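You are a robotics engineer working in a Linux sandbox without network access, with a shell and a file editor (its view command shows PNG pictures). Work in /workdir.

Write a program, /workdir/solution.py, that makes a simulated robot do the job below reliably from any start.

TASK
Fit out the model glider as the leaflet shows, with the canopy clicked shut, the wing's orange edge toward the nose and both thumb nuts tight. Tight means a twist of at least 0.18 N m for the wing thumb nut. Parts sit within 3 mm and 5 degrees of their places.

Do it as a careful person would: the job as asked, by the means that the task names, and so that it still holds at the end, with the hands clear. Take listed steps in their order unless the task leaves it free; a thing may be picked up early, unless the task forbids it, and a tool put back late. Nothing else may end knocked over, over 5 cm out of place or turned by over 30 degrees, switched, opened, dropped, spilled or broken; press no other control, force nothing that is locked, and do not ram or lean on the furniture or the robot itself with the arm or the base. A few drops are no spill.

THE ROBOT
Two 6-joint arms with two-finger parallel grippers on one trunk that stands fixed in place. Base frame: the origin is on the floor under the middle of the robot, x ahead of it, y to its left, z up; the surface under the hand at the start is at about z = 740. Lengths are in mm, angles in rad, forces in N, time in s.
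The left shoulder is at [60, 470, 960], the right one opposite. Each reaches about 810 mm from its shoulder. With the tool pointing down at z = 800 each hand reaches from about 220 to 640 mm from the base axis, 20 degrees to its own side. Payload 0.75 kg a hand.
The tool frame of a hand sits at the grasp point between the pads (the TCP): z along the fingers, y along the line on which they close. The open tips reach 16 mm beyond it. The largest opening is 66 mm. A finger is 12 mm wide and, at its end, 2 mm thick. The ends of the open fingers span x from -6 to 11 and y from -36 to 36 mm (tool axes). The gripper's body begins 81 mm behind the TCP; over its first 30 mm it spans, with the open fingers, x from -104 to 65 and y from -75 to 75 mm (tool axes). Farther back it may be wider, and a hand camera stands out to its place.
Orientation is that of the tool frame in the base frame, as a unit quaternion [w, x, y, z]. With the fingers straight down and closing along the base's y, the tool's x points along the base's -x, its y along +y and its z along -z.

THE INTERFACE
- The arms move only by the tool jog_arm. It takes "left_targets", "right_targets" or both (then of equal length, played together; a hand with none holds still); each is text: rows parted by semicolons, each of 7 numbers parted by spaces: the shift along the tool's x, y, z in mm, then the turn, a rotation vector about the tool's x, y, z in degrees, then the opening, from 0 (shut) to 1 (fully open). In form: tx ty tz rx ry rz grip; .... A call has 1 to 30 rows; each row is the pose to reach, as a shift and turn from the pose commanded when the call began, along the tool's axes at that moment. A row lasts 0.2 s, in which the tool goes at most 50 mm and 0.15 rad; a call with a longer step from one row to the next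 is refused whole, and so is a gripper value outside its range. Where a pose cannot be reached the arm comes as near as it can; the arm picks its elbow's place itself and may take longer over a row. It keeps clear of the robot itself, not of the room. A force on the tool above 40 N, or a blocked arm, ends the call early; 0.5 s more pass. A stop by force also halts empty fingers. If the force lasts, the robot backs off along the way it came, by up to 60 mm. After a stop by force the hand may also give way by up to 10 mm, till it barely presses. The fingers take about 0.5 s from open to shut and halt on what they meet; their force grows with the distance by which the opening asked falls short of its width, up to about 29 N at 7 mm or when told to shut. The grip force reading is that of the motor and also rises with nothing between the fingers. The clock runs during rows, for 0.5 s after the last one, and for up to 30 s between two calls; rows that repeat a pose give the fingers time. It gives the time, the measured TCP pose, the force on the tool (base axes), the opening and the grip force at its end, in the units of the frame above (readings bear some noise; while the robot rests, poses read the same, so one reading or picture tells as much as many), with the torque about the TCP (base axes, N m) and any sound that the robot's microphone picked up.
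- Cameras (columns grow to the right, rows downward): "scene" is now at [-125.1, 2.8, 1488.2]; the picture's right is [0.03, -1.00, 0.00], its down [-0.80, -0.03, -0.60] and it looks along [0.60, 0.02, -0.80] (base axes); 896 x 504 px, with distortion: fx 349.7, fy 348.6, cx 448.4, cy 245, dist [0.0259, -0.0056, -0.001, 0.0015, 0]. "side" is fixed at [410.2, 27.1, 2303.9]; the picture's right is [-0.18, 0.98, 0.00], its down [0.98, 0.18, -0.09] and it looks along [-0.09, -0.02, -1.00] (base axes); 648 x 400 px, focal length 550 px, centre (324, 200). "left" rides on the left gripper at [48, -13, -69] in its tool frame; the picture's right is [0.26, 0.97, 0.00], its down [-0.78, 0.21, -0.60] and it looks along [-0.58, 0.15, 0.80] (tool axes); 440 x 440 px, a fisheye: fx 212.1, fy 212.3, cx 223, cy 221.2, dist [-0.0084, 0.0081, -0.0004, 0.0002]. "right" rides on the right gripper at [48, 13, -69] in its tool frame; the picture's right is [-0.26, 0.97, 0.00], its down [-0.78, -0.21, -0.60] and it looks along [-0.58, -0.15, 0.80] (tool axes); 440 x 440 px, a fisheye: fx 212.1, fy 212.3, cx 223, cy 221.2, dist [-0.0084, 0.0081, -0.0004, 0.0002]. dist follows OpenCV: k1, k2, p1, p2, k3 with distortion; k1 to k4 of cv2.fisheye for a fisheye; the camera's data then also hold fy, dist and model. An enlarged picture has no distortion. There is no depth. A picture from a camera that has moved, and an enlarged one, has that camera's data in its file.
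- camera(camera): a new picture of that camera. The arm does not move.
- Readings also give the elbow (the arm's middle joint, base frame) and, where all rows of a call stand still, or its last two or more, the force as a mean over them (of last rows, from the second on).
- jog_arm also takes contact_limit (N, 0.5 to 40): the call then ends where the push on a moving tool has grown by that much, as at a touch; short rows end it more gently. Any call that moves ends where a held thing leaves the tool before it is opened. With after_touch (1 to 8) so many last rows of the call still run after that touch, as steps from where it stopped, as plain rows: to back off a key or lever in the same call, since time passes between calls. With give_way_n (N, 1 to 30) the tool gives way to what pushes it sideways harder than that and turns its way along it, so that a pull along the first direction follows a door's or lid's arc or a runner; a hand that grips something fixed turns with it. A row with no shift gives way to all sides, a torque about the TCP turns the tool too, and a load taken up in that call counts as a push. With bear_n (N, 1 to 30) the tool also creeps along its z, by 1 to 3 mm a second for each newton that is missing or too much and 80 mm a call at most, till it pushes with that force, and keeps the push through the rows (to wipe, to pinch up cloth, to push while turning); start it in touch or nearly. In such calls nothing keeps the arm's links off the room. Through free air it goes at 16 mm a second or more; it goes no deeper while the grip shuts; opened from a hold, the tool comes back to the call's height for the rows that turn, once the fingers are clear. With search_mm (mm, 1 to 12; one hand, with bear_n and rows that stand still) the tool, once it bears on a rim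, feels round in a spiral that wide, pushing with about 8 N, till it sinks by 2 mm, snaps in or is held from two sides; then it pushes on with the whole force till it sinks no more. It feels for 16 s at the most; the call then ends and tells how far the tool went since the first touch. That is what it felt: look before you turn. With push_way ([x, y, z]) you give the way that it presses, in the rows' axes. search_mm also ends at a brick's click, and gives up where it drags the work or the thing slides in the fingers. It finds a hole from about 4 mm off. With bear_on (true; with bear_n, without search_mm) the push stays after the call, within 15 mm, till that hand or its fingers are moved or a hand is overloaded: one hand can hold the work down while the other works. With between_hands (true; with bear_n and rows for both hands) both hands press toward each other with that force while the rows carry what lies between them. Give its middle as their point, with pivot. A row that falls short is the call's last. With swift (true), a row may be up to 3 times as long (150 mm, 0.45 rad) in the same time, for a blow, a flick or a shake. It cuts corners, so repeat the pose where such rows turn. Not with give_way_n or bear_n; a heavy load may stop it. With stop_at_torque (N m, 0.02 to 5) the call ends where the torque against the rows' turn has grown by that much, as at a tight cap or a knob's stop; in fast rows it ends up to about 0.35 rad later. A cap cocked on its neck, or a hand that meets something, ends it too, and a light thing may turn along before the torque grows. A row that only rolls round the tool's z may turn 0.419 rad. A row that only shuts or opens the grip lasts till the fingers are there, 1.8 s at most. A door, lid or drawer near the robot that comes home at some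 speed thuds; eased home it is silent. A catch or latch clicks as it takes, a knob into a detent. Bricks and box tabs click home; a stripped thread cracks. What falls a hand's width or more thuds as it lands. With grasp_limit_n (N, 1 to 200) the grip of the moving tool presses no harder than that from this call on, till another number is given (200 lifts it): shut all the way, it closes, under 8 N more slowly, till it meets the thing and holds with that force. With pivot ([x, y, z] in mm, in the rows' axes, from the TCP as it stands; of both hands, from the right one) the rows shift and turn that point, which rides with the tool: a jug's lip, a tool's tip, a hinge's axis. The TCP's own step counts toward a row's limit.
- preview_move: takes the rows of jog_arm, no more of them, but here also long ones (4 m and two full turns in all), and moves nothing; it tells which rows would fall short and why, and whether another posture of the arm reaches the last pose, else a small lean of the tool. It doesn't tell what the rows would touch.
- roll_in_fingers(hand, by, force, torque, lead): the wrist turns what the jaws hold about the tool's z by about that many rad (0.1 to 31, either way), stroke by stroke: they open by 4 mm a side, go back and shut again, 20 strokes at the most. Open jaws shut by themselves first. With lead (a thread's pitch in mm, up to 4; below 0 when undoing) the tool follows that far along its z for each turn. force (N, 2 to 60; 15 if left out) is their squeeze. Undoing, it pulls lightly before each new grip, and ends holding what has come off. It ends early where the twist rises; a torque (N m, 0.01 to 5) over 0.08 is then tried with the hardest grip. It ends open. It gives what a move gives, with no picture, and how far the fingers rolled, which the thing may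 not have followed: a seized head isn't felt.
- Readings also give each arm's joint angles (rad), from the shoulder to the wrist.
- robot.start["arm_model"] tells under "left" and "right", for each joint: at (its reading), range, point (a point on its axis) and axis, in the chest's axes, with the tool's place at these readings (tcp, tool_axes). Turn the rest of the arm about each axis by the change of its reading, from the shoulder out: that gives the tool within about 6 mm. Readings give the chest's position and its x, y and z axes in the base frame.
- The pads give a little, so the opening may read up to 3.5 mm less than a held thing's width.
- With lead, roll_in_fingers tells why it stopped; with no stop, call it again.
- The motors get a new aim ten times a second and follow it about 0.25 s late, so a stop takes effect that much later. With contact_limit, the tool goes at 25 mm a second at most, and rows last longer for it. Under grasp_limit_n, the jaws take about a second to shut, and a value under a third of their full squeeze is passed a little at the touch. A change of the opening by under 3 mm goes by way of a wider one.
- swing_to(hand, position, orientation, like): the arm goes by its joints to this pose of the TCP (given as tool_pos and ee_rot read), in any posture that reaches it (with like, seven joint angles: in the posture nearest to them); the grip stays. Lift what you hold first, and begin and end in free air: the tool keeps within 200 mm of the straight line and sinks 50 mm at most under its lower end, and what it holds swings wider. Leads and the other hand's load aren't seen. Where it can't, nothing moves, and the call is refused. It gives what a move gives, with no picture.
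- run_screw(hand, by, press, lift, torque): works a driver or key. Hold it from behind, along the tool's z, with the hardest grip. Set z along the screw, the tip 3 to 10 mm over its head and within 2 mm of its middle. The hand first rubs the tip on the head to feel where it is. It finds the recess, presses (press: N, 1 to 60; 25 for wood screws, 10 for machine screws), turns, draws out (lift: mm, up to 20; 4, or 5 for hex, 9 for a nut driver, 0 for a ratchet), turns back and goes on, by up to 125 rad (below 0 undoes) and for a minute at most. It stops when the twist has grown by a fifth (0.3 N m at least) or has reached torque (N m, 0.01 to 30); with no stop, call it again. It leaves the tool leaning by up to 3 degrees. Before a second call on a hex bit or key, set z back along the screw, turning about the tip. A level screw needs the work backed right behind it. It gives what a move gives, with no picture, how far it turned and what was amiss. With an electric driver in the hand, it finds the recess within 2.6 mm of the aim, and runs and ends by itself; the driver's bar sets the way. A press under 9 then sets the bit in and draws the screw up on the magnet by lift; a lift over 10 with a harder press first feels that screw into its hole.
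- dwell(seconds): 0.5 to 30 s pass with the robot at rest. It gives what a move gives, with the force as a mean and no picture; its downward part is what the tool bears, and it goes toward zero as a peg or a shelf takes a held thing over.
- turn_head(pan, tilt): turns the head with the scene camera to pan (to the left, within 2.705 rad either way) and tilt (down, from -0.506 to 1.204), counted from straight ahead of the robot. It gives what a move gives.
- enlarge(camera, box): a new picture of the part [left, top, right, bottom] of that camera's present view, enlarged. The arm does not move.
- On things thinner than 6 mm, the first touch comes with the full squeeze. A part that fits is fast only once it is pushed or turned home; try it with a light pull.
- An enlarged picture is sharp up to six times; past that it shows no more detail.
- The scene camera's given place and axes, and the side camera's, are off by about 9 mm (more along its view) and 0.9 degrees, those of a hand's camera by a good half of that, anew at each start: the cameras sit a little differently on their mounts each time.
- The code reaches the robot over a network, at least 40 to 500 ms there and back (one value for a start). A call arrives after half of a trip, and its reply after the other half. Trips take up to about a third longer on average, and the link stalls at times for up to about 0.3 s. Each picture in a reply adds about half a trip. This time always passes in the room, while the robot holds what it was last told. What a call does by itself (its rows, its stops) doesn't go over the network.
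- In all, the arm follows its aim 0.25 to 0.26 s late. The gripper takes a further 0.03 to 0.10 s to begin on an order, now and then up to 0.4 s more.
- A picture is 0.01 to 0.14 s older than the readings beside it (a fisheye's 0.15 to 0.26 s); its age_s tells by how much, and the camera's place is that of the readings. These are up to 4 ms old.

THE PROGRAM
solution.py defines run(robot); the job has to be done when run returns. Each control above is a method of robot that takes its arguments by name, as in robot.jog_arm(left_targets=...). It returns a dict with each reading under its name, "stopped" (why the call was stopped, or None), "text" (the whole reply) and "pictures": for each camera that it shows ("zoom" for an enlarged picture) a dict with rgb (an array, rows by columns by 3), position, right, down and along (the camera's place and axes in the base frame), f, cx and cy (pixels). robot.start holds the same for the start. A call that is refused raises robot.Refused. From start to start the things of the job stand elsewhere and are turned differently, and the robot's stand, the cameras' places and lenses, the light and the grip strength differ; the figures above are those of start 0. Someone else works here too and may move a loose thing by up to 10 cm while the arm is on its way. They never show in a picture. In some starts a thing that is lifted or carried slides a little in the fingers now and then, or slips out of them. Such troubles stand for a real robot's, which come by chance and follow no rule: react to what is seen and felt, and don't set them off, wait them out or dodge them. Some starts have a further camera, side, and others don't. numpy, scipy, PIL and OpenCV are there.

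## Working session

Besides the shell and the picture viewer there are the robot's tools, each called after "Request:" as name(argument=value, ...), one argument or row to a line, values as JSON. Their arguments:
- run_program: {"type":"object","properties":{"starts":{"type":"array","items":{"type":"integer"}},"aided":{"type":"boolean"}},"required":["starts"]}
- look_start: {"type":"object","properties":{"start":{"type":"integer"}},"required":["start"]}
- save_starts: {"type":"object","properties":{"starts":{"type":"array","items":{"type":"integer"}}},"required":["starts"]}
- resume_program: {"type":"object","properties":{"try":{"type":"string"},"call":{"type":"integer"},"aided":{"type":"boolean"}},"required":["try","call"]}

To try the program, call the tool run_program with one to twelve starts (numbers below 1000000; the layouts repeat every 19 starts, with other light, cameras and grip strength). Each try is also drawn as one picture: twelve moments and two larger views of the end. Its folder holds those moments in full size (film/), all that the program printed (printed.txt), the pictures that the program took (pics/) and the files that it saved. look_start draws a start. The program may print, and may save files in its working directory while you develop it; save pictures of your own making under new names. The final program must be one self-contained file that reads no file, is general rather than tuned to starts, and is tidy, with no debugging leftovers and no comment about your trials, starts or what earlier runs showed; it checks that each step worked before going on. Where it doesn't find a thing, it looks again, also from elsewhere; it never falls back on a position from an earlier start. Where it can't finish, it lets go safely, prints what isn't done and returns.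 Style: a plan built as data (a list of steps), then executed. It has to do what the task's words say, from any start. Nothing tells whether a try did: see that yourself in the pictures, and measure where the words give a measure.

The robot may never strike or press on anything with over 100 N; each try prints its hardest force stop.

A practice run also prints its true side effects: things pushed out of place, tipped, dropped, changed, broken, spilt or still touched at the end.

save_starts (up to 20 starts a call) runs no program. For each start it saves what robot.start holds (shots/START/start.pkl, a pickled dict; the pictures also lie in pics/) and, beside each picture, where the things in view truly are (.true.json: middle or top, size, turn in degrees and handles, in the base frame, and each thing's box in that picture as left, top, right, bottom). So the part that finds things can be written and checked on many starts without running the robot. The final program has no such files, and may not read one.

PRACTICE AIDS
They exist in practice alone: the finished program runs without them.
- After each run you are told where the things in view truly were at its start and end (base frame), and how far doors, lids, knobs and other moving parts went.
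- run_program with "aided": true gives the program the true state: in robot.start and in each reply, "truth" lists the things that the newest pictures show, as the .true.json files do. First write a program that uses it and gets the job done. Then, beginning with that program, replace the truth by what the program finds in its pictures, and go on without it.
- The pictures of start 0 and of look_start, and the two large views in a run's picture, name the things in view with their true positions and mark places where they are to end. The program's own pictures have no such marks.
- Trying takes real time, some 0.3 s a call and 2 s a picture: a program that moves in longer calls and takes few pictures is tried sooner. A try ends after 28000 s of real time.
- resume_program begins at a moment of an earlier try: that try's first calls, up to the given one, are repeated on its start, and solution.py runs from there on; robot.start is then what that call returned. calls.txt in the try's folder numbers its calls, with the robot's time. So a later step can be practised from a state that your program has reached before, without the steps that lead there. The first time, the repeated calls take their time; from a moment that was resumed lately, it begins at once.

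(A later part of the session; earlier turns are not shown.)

```bash
cd /workdir; cat src/e_parts.py src/f_world.py src/h_routes.py
```

```text
# ---------------------------------------------------------------- parts and the ways to hold them

def spins(count):
    return np.array([turn(Z, 2 * np.pi * k / count) for k in range(count)])


def half_turns(centre):
    return np.array([np.eye(4)] + [shift(centre) @ turn(axis, np.pi) @ shift(-np.array(centre)) for axis in (X, Y, Z)])


Grasp = namedtuple("Grasp", "hand width cost")


def fan(point, across, width, cost=0.0, short=0.0):
    """Grasps that close along one line of a part, with the fingers coming from every side."""
    first = np.cross(across, Z if abs(across[2]) < 0.5 else X)
    ways = [rotation(across * angle) @ first for angle in np.arange(0, 360, 7.5) * DEG]
    return [Grasp(pose(np.c_[np.cross(y, z), y, z], np.array(point) - short * z), width, cost)
            for z in ways for y in (across, -across)]


class Kind:
    """A kind of part: its looks, its symmetries, the sides it can rest on and the ways to grasp it.

    The rests are directions in the part that may point up, each with the cost of setting it down so.
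    """

    def __init__(self, shape, paint, symmetries, rests, grasps):
        self.shape, self.paint, self.symmetries, self.rests = shape, paint, symmetries, rests
        self.round = len(symmetries) > 12
        self.centre = (shape.corners.min(0) + shape.corners.max(0)) / 2
        self.skin = shape.along_edges(np.arange(len(shape.edge_solid)), 0.0)
        self.skin = self.skin[np.unique((self.skin / 5).round(), axis=0, return_index=True)[1]]
        kept, seen = [], set()
        for grasp in grasps:
            if key(grasp.hand) not in seen and shape.depth_inside(apply(grasp.hand, BODY_SKIN), 5) <= 0:
                kept.append(grasp)
                seen.update(key(T) for T in symmetries @ grasp.hand)
        self.grasps = kept

    def resting(self, up, yaw, x, y, floor):
        """The pose in which the part rests on a floor with its middle over a point."""
        T = turn(Z, yaw) @ pose(swing_onto(up, Z)) @ shift(-self.centre)
        return shift(x, y, floor - apply(T, self.shape.corners)[:, 2].min()) @ T

    def nearest(self, T, to):
        """Of the poses that look like T, the one that is turned least from another pose."""
        if self.round:
            return pose(swing_onto(to[:3, 2], T[:3, 2]) @ to[:3, :3], T[:3, 3])
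        alike = T @ self.symmetries
        return alike[np.einsum("nij,ij->n", alike[:, :3, :3], to[:3, :3]).argmax()]


def key(T):
    return tuple((T[:3].ravel() + 1e-4).round(2))


def block_kind(paint, length):
    centre = (0, 0, 12)
    grasps = [g for across, width in ((X, 26), (Y, length), (Z, 24)) for g in fan(centre, across, width, short=2)]
    return Kind(block(paint, length), paint, half_turns(centre), [(Z, 0), (X, 0), (Y, 0)], grasps)


ONE = np.eye(4)[None]
KINDS = {
    "ballast": block_kind("gold", 24),
    "battery": block_kind("blue", 40),
    "logger": block_kind("green", 28),
    "canopy": Kind(CANOPY, "black", spins(2), [(Z, 0), (X, 1), (-Z, 1)],
                   fan((0, 0, 15), X, 40) + fan((0, 18, 15), X, 40, 0.3) + fan((0, 0, 16), Z, 32, 0.5)),
    "nose": Kind(NOSE, "orange", spins(24), [(Z, 0), (X, 3)], fan((0, 0, 13), X, 32, short=-2)),
    "tailplane": Kind(TAILPLANE, "white", half_turns((0, 0, 4)), [(Z, 0)],
                      fan((0, 0, 4), Y, 46, short=-1.5) + fan((20, 0, 4), Y, 46, 0.4, short=-1.5)),
    "fin": Kind(FIN, "orange", ONE, [(Z, 1), (X, 0), (-X, 0)],
                fan((0, 0, 6), X, 13) + fan((0, -8, 40), X, 6.5, 1.5) + fan((0, 0, 7), Y, 46, 1)),
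    "wing": Kind(WING, "orange", ONE, [(Z, 0), (-Z, 9)],
                 [g for x in (0, -20, 20, -40, 40) for g in fan((x, 0, 4.5), Y, 56, (x / 35) ** 2, short=-1.5)]),
    "nut": Kind(NUT, "red", spins(24), [(Z, 0), (-Z, 0), (X, 1.5)], fan((0, 0, 9.5), X, 25.5, short=-1.5)),
    "sensor": Kind(SENSOR, "green", spins(6), [(Z, 1.5), (Y, 0)], fan((0, 0, 14), Y, 17) + fan((0, 0, 14), X, 19.5, 0.6)),
}


class Part(Body):
    """One part of the kit. Its pose is None as long as it hasn't been found."""

    def __init__(self, name, T=None):
        self.name, self.kind = name, KINDS[name]
        super().__init__(self.kind.shape, T)
        self.views = []
        self.seat = None

    def middle(self):
        return apply(self.T, self.kind.centre)


# A seat is a part's pose on the fuselage. The part slides home against the way out, over the depth.
Seat = namedtuple("Seat", "name T way_out depth")


# ---------------------------------------------------------------- clearance

class Relief:
    """The height of everything that a hand must stay above, as maps over the kit frame."""
    CELL = 2.0
    CORNER = np.array([-560, -800])
    SIZE = np.array([500, 800])
    GROWTH = (1, 2, 6)

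    def __init__(self, bodies, base):
        x, y = np.meshgrid(*[c + self.CELL * (np.arange(n) + 0.5) for c, n in zip(self.CORNER, self.SIZE)], indexing="ij")
        height = np.full(x.shape, -BOARD_THICKNESS, np.float32)
        # The leaflet and other people's things stand behind the board.
        behind = x - BOARD_HALF[0] - 85
        height[behind > 0] = np.minimum(60 + 1.5 * behind[behind > 0], 270)
        ahead, left = np.moveaxis(apply(inverse(base), np.stack([x, y, 0 * x], -1))[..., :2], -1, 0)
        from_shoulder = np.hypot(ahead - SHOULDER["left"][0], np.abs(left) - SHOULDER["left"][1])
        for region, top in ((ahead < 172, 835), (from_shoulder < 105, 850), (from_shoulder < 80, 1010)):
            height[region] = top + base[2, 3]
        for body in bodies:
            for solid in body.shape.solids:
                self.raise_by(height, x, y, solid, body.T)
        self.exact = height
        self.maps = [cv2.dilate(height, cv2.getStructuringElement(cv2.MORPH_ELLIPSE, (2 * n + 1,) * 2)) for n in self.GROWTH]

    def cells(self, points):
        cells = np.clip(((points[..., :2] - self.CORNER) / self.CELL).astype(int), 0, self.SIZE - 1)
        return cells[..., 0], cells[..., 1]

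    def raise_by(self, height, x, y, solid, T):
        rows, columns = self.cells(apply(T, solid.corners))
        patch = slice(rows.min(), rows.max() + 1), slice(columns.min(), columns.max() + 1)
        planes = solid.planes @ inverse(T)
        rise = np.where(np.abs(planes[:, 2]) < 1e-4, 1e-4, planes[:, 2])
        level = -(x[patch][..., None] * planes[:, 0] + y[patch][..., None] * planes[:, 1] + planes[:, 3]) / rise
        top, bottom = level[..., rise > 0].min(-1), level[..., rise < 0].max(-1)
        height[patch] = np.where(top >= bottom, np.maximum(height[patch], top), height[patch])

    def above(self, poses, points, growth):
        """For each pose, how high the lowest of the points is over the relief."""
        moved = points.astype(np.float32) @ np.swapaxes(poses[:, :3, :3], 1, 2).astype(np.float32) + poses[:, None, :3, 3].astype(np.float32)
        return (moved[..., 2] - self.maps[growth][self.cells(moved)]).min(1)

    def clearance(self, poses, gap):
        """Room under a hand whose fingers move between the given openings, beyond what it needs."""
        def both(points):
            return np.vstack([(points + (0, g / 2, 0)) * (1, side, 1) for g in np.ravel(gap) for side in (-1, 1)])
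        return np.minimum.reduce([self.above(poses, both(FINGER_SKIN), 0),
                                  self.above(poses, both(SHANK_SKIN), 1) - 1,
                                  self.above(poses, BODY_SKIN, 2) - 4])
# ---------------------------------------------------------------- keeping track of the work

def sharpen(information, floor):
    """The covariance that goes with an information matrix, no smaller than the models allow."""
    return np.linalg.inv(information) + np.linalg.inv(floor)


def best_shift(edges, reach):
    """The shift in the picture, within reach pixels, that lays the most edge points on edges."""
    view = edges[0].view
    uv, across, contrast = (np.vstack([getattr(e, name) for e in edges]) for name in ("uv", "across", "contrast"))
    some = np.linspace(0, len(uv) - 1, min(len(uv), 150)).astype(int)
    step = max(1.0, reach / 15)
    shifts = np.mgrid[-reach:reach + 0.1:step, -reach:reach + 0.1:step].reshape(2, -1).T
    places = uv[some] + shifts[:, None]
    slope = view.read(view.signal, places + step * across[some]) - view.read(view.signal, places - step * across[some])
    size = np.linalg.norm(slope, axis=2)
    known = np.linalg.norm(contrast[some], axis=1) > 45
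    merit = np.where(known, np.clip(np.einsum("snc,nc->sn", slope, unit(contrast[some])), 0, None), 0.7 * size)
    score = (merit / (merit + 15)).mean(1)
    return shifts[score.argmax()], score.max()


def slide_in_view(view, point, pixels):
    """The shift across the line of sight that moves a point by so many pixels."""
    eye = view.T[:3, 3]
    return eye + view.rays(view.project(point) + pixels)[0] * np.linalg.norm(point - eye) - point


class World:
    """Where the board, the fuselage, the parts and the hands are believed to be."""
    FUSELAGE_FLOOR = spread((0.25, 0.25, 0.03), (0.03, 0.03, 0.15))

    def __init__(self, robot):
        self.robot = robot
        self.hands = {side: Hand(robot, side) for side in ("left", "right")}
        self.table, self.board = Body(TABLE, np.eye(4)), Body(BOARD, np.eye(4))
        self.fuselage = Body(FUSELAGE, shift(10, 0, 0))
        self.fuselage_doubt = np.linalg.inv(spread((8, 8, 0.05), (0.05, 0.05, 3)))
        self.parts = []
        self.base = None

    def held(self):
        return [hand.holding for hand in self.hands.values() if hand.holding]

    def glider(self):
        return [self.fuselage] + [part for part in self.parts if part.seat]

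    def standing(self, *but):
        """All bodies at rest whose places are known."""
        away = self.held() + list(but)
        return [self.board, self.fuselage] + [p for p in self.parts if p.T is not None and p not in away]

    def relief(self, *but):
        return Relief(self.standing(*but), self.hands["left"].calibration.base())

    def disturb(self, shift_mm=2.0, turn_deg=1.5):
        """Notes that the glider has been touched and may have slid."""
        self.fuselage_doubt = self.fuselage_doubt + np.linalg.inv(spread((shift_mm, shift_mm, 1e-3), (1e-3, 1e-3, turn_deg)))

    def scenery(self, view):
        """The bodies in a view; the fingers in it only hide things."""
        return [self.table] + self.standing() + view.masks

    def fit_view(self, view, doubt, reaches, landmarks=()):
        """Fits the camera and the glider to a picture. Returns the covariance of the camera's pose."""
        glider = self.glider()
        unknowns = [unknown([view] + view.masks, np.linalg.inv(doubt)), unknown(glider, np.linalg.inv(self.fuselage_doubt))]
        counted = [self.board] + glider + list(landmarks)
        bodies = self.scenery(view)
        if reaches[0] > 15:
            self.aim_view(view, counted, bodies, reaches[0] + 10)
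        seen = fit([(view, counted, bodies)], unknowns, reaches) / 4
        seen[:6, :6] += unknowns[0].information
        seen[6:, 6:] += unknowns[1].information
        covariance = np.linalg.inv(seen)
        self.fuselage_doubt = np.diag(np.maximum(np.diag(covariance[6:, 6:]), 1 / np.diag(self.FUSELAGE_FLOOR)))
        return covariance[:6, :6]

    @staticmethod
    def aim_view(view, counted, bodies, reach):
        """Turns a camera whose pose is only roughly known till the landmarks about match the picture."""
        first, riders = view.T, [(mask, inverse(view.T) @ mask.T) for mask in view.masks]
        edges = [Edges(view, body, bodies, 100) for body in counted]
        points = np.vstack([apply(e.body.T, e.points) for e in edges])
        uv, across, contrast = (np.vstack([getattr(e, name) for e in edges]) for name in ("uv", "across", "contrast"))
        if len(points) < 20:
            return
        span = reach / view.focal[0]
        turns = np.mgrid[-span:span:15j, -span:span:15j, -span / 2:span / 2:7j].reshape(3, -1).T
        local = apply(inverse(first), points) @ Rotation.from_rotvec(turns).as_matrix()
        places = view.pixels(local.reshape(-1, 3)).reshape(len(turns), -1, 2)
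        soft = cv2.GaussianBlur(view.signal, (0, 0), reach / 14)
        slope = view.read(soft, places + reach / 10 * across) - view.read(soft, places - reach / 10 * across)
        merit = np.einsum("snc,nc->sn", slope, unit(contrast))
        view.T = first @ pose(rotation(turns[(merit / (np.abs(merit) + 20)).mean(1).argmax()]))
        for mask, relative in riders:
            mask.T = view.T @ relative

    def find_board(self, picture):
        """Finds the board in a picture of the scene camera and sets up the kit frame."""
        view, top, cell = View(picture), TABLE_HEIGHT + BOARD_THICKNESS, 5
        colour = view.rgb.astype(np.float32) + 12
        yellow = np.clip((colour[..., 1] - colour[..., 2]) / colour.sum(2), 0, 0.15)
        grid = np.mgrid[-450:451:cell, -800:801:cell].transpose(1, 2, 0)
        pattern = np.pad(np.ones(2 * BOARD_HALF // cell, np.float32), 6)
        found = []
        for yaw in np.arange(-45, 46, 2.5) * DEG:
            frame = shift(450, 0, top) @ turn(Z, yaw)
            pixels = view.project(apply(frame, np.c_[grid.reshape(-1, 2), np.zeros(grid.size // 2)]))
            match = cv2.matchTemplate(view.read(yellow, pixels.reshape(grid.shape)), pattern, cv2.TM_CCOEFF_NORMED)
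            corner = np.unravel_index(match.argmax(), match.shape)
            found.append((match.max(), frame @ shift(*(grid[corner] + (np.array(pattern.shape) - 1) * cell / 2), 0)))
        view.T = inverse(max(found, key=lambda f: f[0])[1]) @ view.given
        view.masks = []
        fit([(view, [self.board, self.fuselage], self.scenery(view))], [unknown([view], spread((25, 25, 10), (1, 1, 2)))], (10, 6, 4, 3))
        if Edges(view, self.board, self.scenery(view)).support() < 0.3:
            return None
        # The board lies level on the table, whatever the error of the camera's mount.
        seen = view.given @ inverse(view.T)
        eye = view.given[:3, 3]
        place = eye + (seen[:3, 3] - eye) * (top - eye[2]) / (seen[2, 3] - eye[2])
        self.base = inverse(pose(turn(Z, rotvec(seen)[2]), place))
        for side, hand in self.hands.items():
            hand.given_mount = inverse(Hand(self.robot, side).read_pose) @ View(self.robot.start["pictures"][side]).given
            hand.calibration = Calibration(side, self.base, inverse(TIP) @ hand.given_mount)
        return view

    def find_fingers(self, hand, views):
        """Finds where the camera truly sits on a hand, from the outline of the open fingers."""
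        fingers = Body(finger_pair(hand.gap, FINGER), np.eye(4))
        bodies = [fingers, Body(finger_pair(hand.gap, *KNUCKLE), np.eye(4), mask=True), Body(BACKDROP, np.eye(4))]
        given = inverse(TIP) @ hand.given_mount
        results = []
        for depth in (-8, 0, 8):
            for view in views:
                view.T = given @ shift(0, 0, depth)
            pixels = best_shift([Edges(views[0], fingers, bodies)], 30)[0]
            for view in views:
                view.T = shift(-slide_in_view(view, np.zeros(3), pixels)) @ view.T
            fit([(view, [fingers], bodies) for view in views], [Unknown(views, given, spread(6, 0.5))], (10, 6, 3, 3))
            results.append((np.mean([Edges(view, fingers, bodies).support() for view in views]), views[0].T))
        support, hand.calibration.mount = max(results, key=lambda r: r[0])
        return support

    def snap(self, hand):
        """Takes a picture with a hand's camera."""
        view = View(self.robot.camera(camera=hand.side)["pictures"][hand.side])
        hand.read_pose = view.given @ inverse(hand.given_mount)
        hand.joints = backward(hand.side, hand.read_pose)
        return view

    def look(self, hand, view=None):
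        """Learns from a picture where the hand, the glider and the part in the fingers are."""
        view = view or self.snap(hand)
        calibration = hand.calibration
        view.T = calibration.camera(hand.joints)
        view.masks = [Body(finger_pair(hand.gap, FINGER, *KNUCKLE), hand.pose(), mask=True)]
        if hand.holding:
            self.fit_hold(hand, view)
            view.masks.append(Body(hand.holding.shape, hand.held_pose(), mask=True))
        doubt = calibration.doubt(hand.joints)
        blur = 3 * view.focal[0] * np.sqrt(np.trace(doubt[:3, :3]) / max(view.T[2, 3] - 40, 90) ** 2 + np.trace(doubt[3:, 3:])) / 1.7
        covariance = self.fit_view(view, doubt, (min(blur, 24), 14, 8, 5, 3) if blur > 15 else (max(blur, 7), 5, 3))
        calibration.learn(hand.joints, view.T, covariance)
        if hand.holding:
            hand.holding.T = hand.held_pose()
        return view

    def fit_hold(self, hand, view):
        """Measures how the held part sits between the fingers, whose closing line it can't leave."""
        part, T = hand.holding, hand.pose()
        grip = Body(None, T)
        part.T = T @ hand.hold
        axes = np.kron(np.eye(2), T[:3, :3])
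        information = axes @ spread((3, 0.6, 3), (2.5, 5, 1.5)) @ axes.T
        bodies = [self.table] + self.standing() + view.masks + [part]
        fit([(view, [part], bodies)], [unknown([grip, part], information)], (12, 8, 5, 3))
        hand.hold = inverse(T) @ part.T
        hand.hold_support = Edges(view, part, bodies).support()

    def floor_under(self, x, y):
        return 0.0 if (np.abs([x, y]) < BOARD_HALF).all() else -BOARD_THICKNESS

    def refine(self, part, view, reaches=(12, 8, 5, 3)):
        """Fits a resting part to a new picture and to the last ones. Returns how well it matches."""
        part.views = part.views[-1:] + [view]
        pivot = Body(None, shift(part.middle()))
        fit([(v, [part], self.scenery(v)) for v in part.views], [unknown([pivot, part], spread((6, 6, 1), (2, 2, 10)))], reaches)
        return Edges(view, part, self.scenery(view)).support()
# ---------------------------------------------------------------- choosing grasps and paths

PARK = np.array([0.0, -0.25, 1.85, 0.0, 1.5, 0.0])
HOVER = 40.0

Route = namedtuple("Route", "cost hand grasp pick staging")


def raised(T, by):
    return shift(0, 0, by) @ T


def strain(hand, poses):
    """What it costs to work at each hand pose; infinite where the hand can't get there from above."""
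    joints = hand.calibration.joints(poses)
    room = np.minimum(joint_room(joints), joint_room(hand.calibration.joints(raised(poses, HOVER))) + 0.06)
    tilt = np.arccos(np.clip(-poses[:, 2, 2], -1, 1))
    camera_height = poses[:, 2, :3] @ unit(hand.calibration.mount[:3, 3])
    cost = ((tilt / (50 * DEG)) ** 2 + 1.5 * np.clip((1.1 - joints[:, 2]) / 0.6, 0, None) ** 2
            + np.clip(1 - room / 0.25, 0, None) ** 2 + 2 * np.clip(0.7 - camera_height, 0, None) + 8 * poses[:, 2, 1] ** 2)
    return np.where(room > 0.02, cost, np.inf)


def working_cost(hand, poses, gaps, relief, lean=27 * DEG):
    """As strain, but also counting how near the hand comes to other things."""
    cost = np.full(len(poses), np.inf)
    open_ones = np.flatnonzero((poses[:, 2, 2] < -0.3) & (np.abs(poses[:, 2, 1]) < np.sin(lean)))
    cost[open_ones] = strain(hand, poses[open_ones])
    open_ones = np.flatnonzero(np.isfinite(cost))
    for batch in np.array_split(open_ones, len(open_ones) // 2000 + 1):
        room = relief.clearance(poses[batch], gaps)
        cost[batch] += np.where(room > 0.5, np.clip(1 - room / 6, 0, None), np.inf)
    return cost


def grasp_costs(hand, kind, poses, relief, spare, lean=27 * DEG):
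    """Costs of holding a part at each pose, by grasp and symmetry, and the hand's poses for them."""
    hands = poses[:, None, None] @ (kind.symmetries @ np.array([g.hand for g in kind.grasps])[:, None])
    widths = np.array([g.width for g in kind.grasps])
    cost = np.zeros(hands.shape[:3])
    for width in np.unique(widths):
        some = hands[:, widths == width]
        gaps = width, min(width + spare, FULL_GAP)
        cost[:, widths == width] = working_cost(hand, some.reshape(-1, 4, 4), gaps, relief, lean).reshape(some.shape[:3])
    return cost + np.array([g.cost for g in kind.grasps])[:, None] / 2, hands


def staging_poses(kind, relief):
    """Poses in which a part can be set down on free spots of the board, and the cost of each."""
    spots = np.mgrid[-110:111:20, -400:401:20].reshape(2, -1).T.astype(float)
    radius = np.linalg.norm(kind.skin - kind.centre, axis=1).max()
    ring = lathe([(0, r) for r in np.linspace(0, radius + 22, 6)], sides=24)
    spots = spots[relief.above(np.array([shift(x, y, 0) for x, y in spots]), ring, 1) > -0.5]
    spots = spots[(np.abs(spots) < BOARD_HALF - min(radius, 20) - 5).all(1)]
    chosen = list(spots[np.argsort(np.linalg.norm(spots - (-110, 0), axis=1))[:1]])
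    while 0 < len(chosen) < 12:
        apart = np.linalg.norm(spots[:, None] - chosen, axis=2).min(1)
        chosen.append(spots[(apart / (200 + np.linalg.norm(spots - (-110, 0), axis=1))).argmax()])
    options = [(kind.resting(up, yaw, x, y, 0.0), cost) for x, y in chosen for up, cost in kind.rests
               for yaw in ([0] if kind.round and abs(up[2]) == 1 else np.arange(0, 360, 22.5) * DEG)]
    return np.array([T for T, _ in options]).reshape(-1, 4, 4), np.array([cost for _, cost in options])


def plan_route(world, part, goals):
    """The first move of the cheapest way to one of the goals, setting the part down on the way if need be."""
    relief, kind, hands = world.relief(part), part.kind, list(world.hands.values())
    picks, poses = zip(*(grasp_costs(hand, kind, part.T[None], relief, 10) for hand in hands))
    picks = np.array(picks)[:, 0]
    direct = np.array([grasp_costs(hand, kind, goals, relief, 6)[0].min((0, 2)) for hand in hands])
    onward, stages = direct, None
    if (picks.min(2) + direct).min() > 5:
        stages, extra = staging_poses(kind, relief)
        there = np.array([grasp_costs(hand, kind, stages, relief, 14, 5 * DEG)[0].min(2) for hand in hands])
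        for _ in range(3):
            via = there + (3 + extra + (there + onward[:, None]).min((0, 2)))[:, None]
            onward = np.minimum(direct, via.min(1, initial=np.inf))
    total = picks + onward[..., None]
    h, g, s = np.unravel_index(total.argmin(), total.shape)
    if not np.isfinite(total[h, g, s]):
        return None
    staging = None if direct[h, g] <= onward[h, g] else stages[via[h, :, g].argmin()]
    return Route(total[h, g, s], hands[h], kind.grasps[g], poses[h][0, g, s], staging)


def plan_place(hand, goals, relief):
    """Of the poses that look like one of the goals, the best for the part as it is held, or None."""
    options = (goals[:, None] @ hand.holding.kind.symmetries).reshape(-1, 4, 4)
    cost = working_cost(hand, options @ inverse(hand.hold), (hand.gap, min(hand.gap + 5, FULL_GAP)), relief)
    return options[cost.argmin()] if np.isfinite(cost.min()) else None


def travel(world, hand, target, **options):
    """Takes a hand up, across clear of everything, and down to the target."""
    relief, start, calibration = world.relief(), hand.pose(), hand.calibration
    gaps = hand.gap, options.get("opening", hand.gap)
    for rise in range(0, 250, 20):
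        height = max(start[2, 3], target[2, 3]) + rise
        ends = [raised(T, height - T[2, 3]) for T in (start, target)]
        first, last = (np.clip(calibration.joints(T), JOINT_LOW - 0.1, JOINT_HIGH + 0.05) for T in ends)
        across = np.linspace(first, last, 4 + int(np.abs(last - first).max() / 0.05))
        poses = calibration.hand(across)
        room = relief.clearance(poses, gaps).min()
        if hand.holding:
            room = min(room, relief.above(poses @ hand.hold, hand.holding.kind.skin, 2).min())
        if room > 18:
            break
    legs = [hand.line(start, poses[0]), across, hand.line(poses[-1], target)]
    moving = [leg for leg, before in zip(legs, (hand.joints, first, last)) if np.abs(leg[-1] - before).max() > 0.004]
    if hand.follow(*(moving or legs[-1:]), step=32 if hand.holding else 45, **options):
        raise Trouble(f"the {hand.side} hand was stopped on its way")


def park(world, hand):
    if np.abs(hand.joints - PARK).max() > 0.15:
        travel(world, hand, hand.calibration.hand(PARK))


def make_way_for(world, hand):
    for other in world.hands.values():
        if other is not hand:
            park(world, other)
```

```bash
cd /workdir; cat dev/harness.py dev/e5.py dev/mock.py dev/lib.py dev/lg.sh dev/build.py dev/mont.py
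```

```text
import os, pickle, time, json, glob, sys, traceback
np.set_printoptions(precision=2,suppress=True,linewidth=250)
START=int(os.path.basename(os.getcwd()).split('start')[-1].split('_')[0]) if 'start' in os.path.basename(os.getcwd()) else 0
LOG=None; ROB=None
def log(*a):
    global LOG
    if LOG is None: LOG=open('log.txt','a',buffering=1)
    print('[%d %.0f]'%(ROB.n,ROB.t) if ROB else '',*[round(x,2) if isinstance(x,float) else x for x in a],file=LOG)
class Rec:
    def __init__(s,robot,n=0):
        global ROB
        s.r=robot; s.start=robot.start; s.Refused=robot.Refused; s.n=n; s.t=0; s.calls=[]; ROB=s; s.wall=0
    def __getattr__(s,n):
        f=getattr(s.r,n)
        def g(**k):
            t=time.time(); s.n+=1; r=f(**k); s.wall+=time.time()-t; s.t=r.get('t',s.t); s.calls.append((s.n,n,k,{a:b for a,b in r.items() if a!='pictures'}))
            if r['stopped']: log('STOPPED',n,r['stopped'])
            for line in r['text'].split('\n'):
                if n not in('camera','enlarge') and not line.startswith(('t:','left','right','chest','head','stop')): log('TEXT',line[:400])
            return r
        return g
    def save(s): pickle.dump(s.calls,open('calls.pkl','wb'))
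def draw(view,counted,bodies,scale=1,most=500):
    im=cv2.resize(view.rgb[...,::-1],None,fx=scale,fy=scale,interpolation=cv2.INTER_CUBIC)
    for b in counted:
        e=Edges(view,b,bodies,most)
        if not len(e.uv): continue
        e.search(3); a,t=e.match(1.5*e.noise()[:,None])
        for u,tt in zip(e.uv,t):
            x,y=((u+.5)*scale).astype(int); im[y:y+1+(scale>1),x:x+1+(scale>1)]=(0,255,0) if tt>.3 else (255,0,255)
    return im
def tw(A,B):
    d=twist_between(A,B); return np.r_[d[:3],d[3:]/DEG].round(2)
def _vget(s): d=dict(s.__dict__); d.pop('signal',None); d['rgb']=cv2.imencode('.png',d['rgb'])[1]; return d
def _vset(s,d): s.__dict__.update(d); s.rgb=cv2.imdecode(s.rgb,1); s.signal=cv2.GaussianBlur(s.rgb.astype(np.float32) @ CHANNELS.T, (0, 0), 0.6)
View.__getstate__=_vget; View.__setstate__=_vset
class P(pickle.Pickler):
    def persistent_id(s,o):
        if isinstance(o,Rec): return 'robot'
        if isinstance(o,Kind): return 'kind:'+[k for k,v in KINDS.items() if v is o][0]
        if isinstance(o,Shape):
            for k,v in KINDS.items():
                if v.shape is o: return 'shape:'+k
            for k in('TABLE','BOARD','FUSELAGE'):
                if globals()[k] is o: return 'g:'+k
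        if isinstance(o,type) and globals().get(o.__name__) is o and o.__module__==World.__module__: return 'g:'+o.__name__
class U(pickle.Unpickler):
    def persistent_load(s,i):
        if i=='robot': return ROB
        a,b=i.split(':'); return globals()[b] if a=='g' else KINDS[b] if a=='kind' else KINDS[b].shape
def dump(o,f): P(open(f,'wb')).dump(o)
def undump(f): return U(open(f,'rb')).load()
_look=World.look
def look(world,hand,view=None,**k):
    view=view or world.snap(hand); n=ROB.n if ROB else 0
    os.makedirs('ck',exist_ok=True); dump((world,hand.side,view),'ck/look%04d.pkl'%n)
    T0=hand.pose(); F0=world.fuselage.T; H0=hand.hold
    view=_look(world,hand,view,**k)
    bodies=[world.table]+world.standing()+[m for m in view.masks[:1]]+([hand.holding] if hand.holding else [])
    log('look',hand.side[0],'d',tw(T0,hand.pose()),'fus',tw(shift(10,0,0),world.fuselage.T)[[0,1,5]],'sup',Edges(view,world.fuselage,bodies).support(),
        *(['hold',tw(hand.pose()@H0,hand.held_pose()),hand.hold_support] if hand.holding else []))
    im=draw(view,[b for b in bodies[1:] if not b.mask],bodies,2); cv2.imwrite('ck/look%04d.jpg'%n,im,[cv2.IMWRITE_JPEG_QUALITY,88])
    return view
World.look=look
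NAMES={'nose ballast':'ballast','model battery':'battery','flight logger':'logger','canopy':'canopy','wing thumb nut':'nut','wingtip sensor':'sensor'}
def true_parts(K):
    th=json.load(open(glob.glob(f'/workdir/shots/{K%19}/pics/*scene.true.json')[0]))['things']; B=[x for x in th if 'board' in x['name']][0]['centre']; out=[]
    for t in th:
        if t['name'] in NAMES:
            p=Part(NAMES[t['name']]); p.T=shift(np.array(t['centre'])-[B[0],B[1],752])@turn(Z,(t['yaw']+(30 if p.name=='sensor' else 90))*DEG)@shift(-p.kind.centre); p.tilt=t['tilt']; out.append(p)
    return out
def fx(hand): return np.round(hand.force,1)
def pick(world,part,route):
    global WIDTH; hand,grasp=route.hand,route.grasp; WIDTH=grasp.width; make_way_for(world,hand)
    inpart=inverse(part.T)@route.pick
    travel(world,hand,raised(route.pick,HOVER),opening=FULL_GAP,rest=1)
    T0=part.T; s=world.refine(part,world.look(hand)); log('refine',part.name,tw(T0,part.T),s)
    part.T=part.kind.nearest(part.T,T0); T=part.T@inpart; relief=world.relief(part)
    op=next((o for o in np.minimum(grasp.width+np.array([22,16,10]),66) if relief.clearance(T[None],o)[0]>0),grasp.width+7)
    hand.go(raised(T,20),T,step=15,opening=op); hand.settle(T,1.0,2); log('at grasp',tw(hand.pose(),T),fx(hand))
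    hand.grip(0); log('gap',hand.gap,'of',grasp.width,tw(hand.pose(),T),fx(hand))
    hand.holding,hand.hold=part,inverse(T)@part.T
    if part.name=='nose':
        for k in(4,10,30): hand.go(shift(0,k,0)@T,step=8,rest=2); log('pull',k,tw(T,hand.pose()),fx(hand))
    hand.go(raised(hand.pose(),40),step=15); log('lifted',hand.gap,fx(hand))
def insert(world,hand,seat,release,search=True):
    part=hand.holding; relief=world.relief()
    goal=plan_place(hand,(world.fuselage.T@shift(seat.way_out*release)@seat.T)[None],relief)
    if goal is None: raise Trouble('no place')
    S=inverse(world.fuselage.T@shift(seat.way_out*release)@seat.T)@goal
    def offer(out): return world.fuselage.T@shift(seat.way_out*out)@seat.T@S@inverse(hand.hold)
    def where(): return tw(world.fuselage.T@seat.T@S,hand.held_pose())
    travel(world,hand,raised(offer(seat.depth+8),20)); hand.go(offer(seat.depth+8),step=10,rest=1)
    for out in(4,2.5):
        world.look(hand); log('seen',where()); hand.go(offer(seat.depth+out),step=5,rest=1); hand.settle(offer(seat.depth+out),0.4,3); log('settled',where(),fx(hand))
    hand.go(offer(seat.depth-4),step=2,rest=3); log('down',where(),fx(hand)); world.disturb(1,.5); world.look(hand); log('seen',where())
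    if where()[:3]@seat.way_out>seat.depth-2.5 and search:
        way=hand.read_pose[:3,:3].T@(-seat.way_out)
        r=hand.command([hand.aim],rest=2,bear_n=6,search_mm=4,push_way=[float(v) for v in way]); hand.forget_aim(); log('searched',where(),fx(hand)); world.disturb(); world.look(hand); log('seen',where())
    if where()[:3]@seat.way_out<seat.depth-2.0:
        out=where()[:3]@seat.way_out
        aim=hand.aim; way=hand.read_pose[:3,:3]@hand.pose()[:3,:3].T@seat.way_out
        for k in np.arange(3,out-release+6,3):
            hand.command([shift(-way*k)@aim],rest=2); log('push',where(),fx(hand))
            if hand.force@seat.way_out>18 or where()[:3]@seat.way_out<release+.3: break
    return S,offer,where
def let_go(world,hand,part,seat,S):
    hand.grip(hand.gap+9); hand.holding=None; part.T=world.fuselage.T@seat.T@S; part.seat=seat
    hand.go(raised(hand.pose(),40),step=15,opening=None); hand.grip(66); world.disturb(); v=world.look(hand)
    T0=part.T; part.views=[]; pivot=Body(None,shift(part.middle())); fit([(v,[part],world.scenery(v))],[unknown([pivot,part],spread((2,2,6),(3,3,3)))],(14,8,5,3)); log('RESULT',part.name,tw(T0,part.T),Edges(v,part,world.scenery(v)).support()); part.T=T0
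def press(world,hand,point,depth):
    R=hand.pose(); T=pose(R,apply(world.fuselage.T,point)); hand.grip(0); hand.go(raised(T,12),step=15)
    for k in np.arange(8,-depth,-3):
        hand.go(raised(T,k),step=3,rest=2); log('press',k,tw(T,hand.pose())[:3],fx(hand))
        if hand.force[2]>30: break
    world.look(hand); hand.go(raised(T,40),step=15,opening=None); hand.grip(66); world.disturb(); world.look(hand)
def S_(name,x,y,z,depth,R=np.eye(4),way=Z): return Seat(name,shift(x,y,z)@R,way,depth)
SEATS={'ballast':(S_('ballast',0,132.5,75,8),0),'battery':(S_('battery',0,96.5,75,8),0),'logger':(S_('logger',0,58.5,75,8),0),'canopy':(S_('canopy',0,94.5,75,8),0),
 'nose':(S_('nose',0,172,AXIS,24,turn(X,-90*DEG),Y),0),'tailplane':(S_('tailplane',0,-153,75,20),3),'fin':(S_('fin',0,-153,83,12),0),'wing':(S_('wing',0,-5,75,24),10),
 'nut0':(S_('nut',-30,-5,84,15),13),'nut1':(S_('nut',30,-5,84,15),13),'sensor0':(S_('sensor',-152,3,76,8),0),'sensor1':(S_('sensor',152,3,76,8),0)}
def setup(robot):
    world=World(robot); world.find_board(robot.start['pictures']['scene'])
    for h in world.hands.values():
        v=View(robot.start['pictures'][h.side]); log('fingers',world.find_fingers(h,[v])); world.look(h,v)
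    world.parts=true_parts(START)+[Part('wing',shift(-100,0,10)@turn(Z,90*DEG)),Part('tailplane',shift(40,-270,10)),Part('fin',shift(75,-370,0)),Part('nose',shift(90,322,34)@turn(X,-90*DEG))]
    for h in world.hands.values():
        s=1 if h.side=='left' else -1
        for p,yaw,pitch in(((-40,s*150,190),-s*70,20),((-40,s*330,150),0,-15)):
            T=shift(p)@turn(Z,yaw*DEG)@turn(Y,np.pi+pitch*DEG); travel(world,h,T,rest=1); v=world.snap(h); m0=h.calibration.mount
            if yaw==0:
                z=View(robot.enlarge(camera=h.side,box=[110,110,330,330])['pictures']['zoom']); log('fingers',world.find_fingers(h,[v,z]),tw(m0,h.calibration.mount))
            world.look(h,v)
    return world
def run(robot):
    robot=Rec(robot); t0=time.time()
    try:
        world=setup(robot)
        for name in ORDER.get(START,ORDER[None]):
            seat,release=SEATS[name]; log('=====',name); dump((world,name),'ck/step%04d.pkl'%robot.n)
            part=[p for p in world.parts if p.name==seat.name and not p.seat and not getattr(p,'tilt',0)>30]
            if not part: continue
            part=part[0]; route=plan_route(world,part,(world.fuselage.T@shift(seat.way_out*release)@seat.T)[None])
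            if route is None or route.staging is not None: log('no direct route'); continue
            hand=route.hand; log('route',route.cost,hand.side,route.pick[:3,2],route.grasp.width)
            pick(world,part,route); S,offer,where=insert(world,hand,seat,release,seat.name!='nut')
            if seat.name=='nut':
                for k in range(3):
                    hand.call('roll_in_fingers',hand=hand.side,by=15,lead=LEAD,torque=0.25,force=20); hand.forget_aim(); log('rolled',where(),fx(hand),hand.gap); hand.opening=hand.gap
                    if 'twist' in hand.text or 'tight' in hand.text: break
            let_go(world,hand,part,seat,S)
            if name=='canopy': press(world,hand,(0,94.5,107),20)
            if name=='wing': press(world,hand,(0,-5,84),6)
        for h in world.hands.values(): park(world,h)
        robot.turn_head(pan=0,tilt=.94); robot.enlarge(camera='scene',box=[340,180,560,320])
    except Exception: log(traceback.format_exc()); print(traceback.format_exc()[-600:])
    finally: robot.save(); log('wall',time.time()-t0,robot.wall,time.process_time())
LEAD=1.0
A=['ballast','battery','logger','canopy','nose']; B=['tailplane','fin','wing','nut0','nut1','sensor0','sensor1']
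ORDER={None:A,19:B,27:B}
# dry run: ideal arm, blank pictures
import sys,os,pickle; sys.path.insert(0,'/workdir'); K=int(sys.argv[1]); os.makedirs(f'/tmp/mock_start{K}',exist_ok=True); os.chdir(f'/tmp/mock_start{K}')
if os.path.exists('log.txt'): os.remove('log.txt')
from solution import *
import solution
class Mock:
    class Refused(Exception): pass
    def __init__(s):
        s.start=pickle.load(open(f'/workdir/shots/{K%19}/start.pkl','rb')); s.t=0; s.h={k:Hand(s,k) for k in('left','right')}
        s.aim={k:h.aim for k,h in s.h.items()}; s.gap=dict(left=66.,right=66.); s.mount={k:inverse(h.read_pose)@View(s.start['pictures'][k]).given for k,h in s.h.items()}
    def T(s,k): return forward(k,backward(k,s.aim[k])+SAG)[0]
    def reply(s):
        r=dict(stopped=None,text='t: 0',t=s.t,pictures={})
        for k in s.h: T=s.T(k); r.update({k+'_tool_pos':T[:3,3],k+'_ee_rot':np.roll(Rotation.from_matrix(T[:3,:3]).as_quat(),1),k+'_finger_gap':s.gap[k],k+'_wrist_force':[0,0,0],k+'_wrist_torque':[0,0,0]})
        return r
    def jog_arm(s,**k):
        for h in s.h:
            if h+'_targets' in k:
                rows=np.array([r.split() for r in k[h+'_targets'].split(';')],float); assert len(rows)<=30
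                D=[np.eye(4)]+[screw(np.r_[r[:3],r[3:6]*DEG]) for r in rows]
                for a,b in zip(D,D[1:]): d=twist_between(a,b); assert np.linalg.norm(d[:3])<=50 and np.linalg.norm(d[3:])<=.15,d
                s.aim[h]=s.aim[h]@D[-1]; s.gap[h]=max(rows[-1,6]*66,getattr(solution,"WIDTH",20)); s.t+=.2*len(rows)+.7
        return s.reply()
    def camera(s,camera):
        p=dict(s.start['pictures'][camera]); p['rgb']=p['rgb']*0
        if camera in s.h: T=s.T(camera)@s.mount[camera]; p.update(position=T[:3,3],right=T[:3,0],down=T[:3,1],along=T[:3,2])
        return dict(stopped=None,text='',pictures={camera:p,'zoom':p})
    def enlarge(s,camera,box): return s.camera(camera)
    def __getattr__(s,n): return lambda **k:s.reply()
run(Mock())
import pickle,sys,glob,time,json,os
for f in sorted(glob.glob('/workdir/src/*.py')): exec(compile(open(f).read(),f,'exec'))
sys.path.insert(0,'/workdir/dev'); from mont import mont
np.set_printoptions(precision=2,suppress=True,linewidth=200)
exec(open('/workdir/dev/draw.py').read())
class Fake:
    def __init__(s,start): s.start=start
def truth(K): return json.load(open(glob.glob(f'/workdir/shots/{K}/pics/*scene.true.json')[0]))['things']
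#!/bin/bash
grep -v -E "TEXT stop" /workdir/runs/$1/log.txt | sed -E 's/ +/ /g; s/\[ /[/g; s/ \]/]/g; s/([0-9]\.[0-9])[0-9]/\1/g; s/-?0\.0/0/g; s/\. / /g; s/\.\]/]/g; s/; the commanded pose is now the measured one/; CMD=M/; s/jog_arm stopped in //; s/ \(the readings are from after the stop\)//'
import glob,sys
text='\n\n'.join(open(f).read().rstrip('\n')+'\n' for f in sorted(glob.glob('/workdir/src/*.py')))
for f in sys.argv[1:]: text+='\n\n'+open(f).read()
open('/workdir/solution.py','w').write(text)
import sys, cv2, numpy as np
def mont(ims,cols,out=None,size=None):
    if size: ims=[cv2.resize(i,None,fx=size/max(i.shape[:2]),fy=size/max(i.shape[:2]),interpolation=cv2.INTER_AREA) for i in ims]
    h=max(i.shape[0] for i in ims); w=max(i.shape[1] for i in ims)
    rows=-(-len(ims)//cols); M=np.zeros((rows*h,cols*w,3),np.uint8)
    for k,i in enumerate(ims): M[k//cols*h:k//cols*h+i.shape[0],k%cols*w:k%cols*w+i.shape[1]]=i
    if out: cv2.imwrite(out,M)
    return M
if __name__=='__main__':
    ims=[]
    for f in sys.argv[4:]:
        i=cv2.imread(f); cv2.putText(i,f.split('/')[-1][:-4],(3,14),0,0.5,(0,255,255),1); ims.append(i)
    mont(ims,int(sys.argv[2]),sys.argv[1],int(sys.argv[3]) or None)
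```

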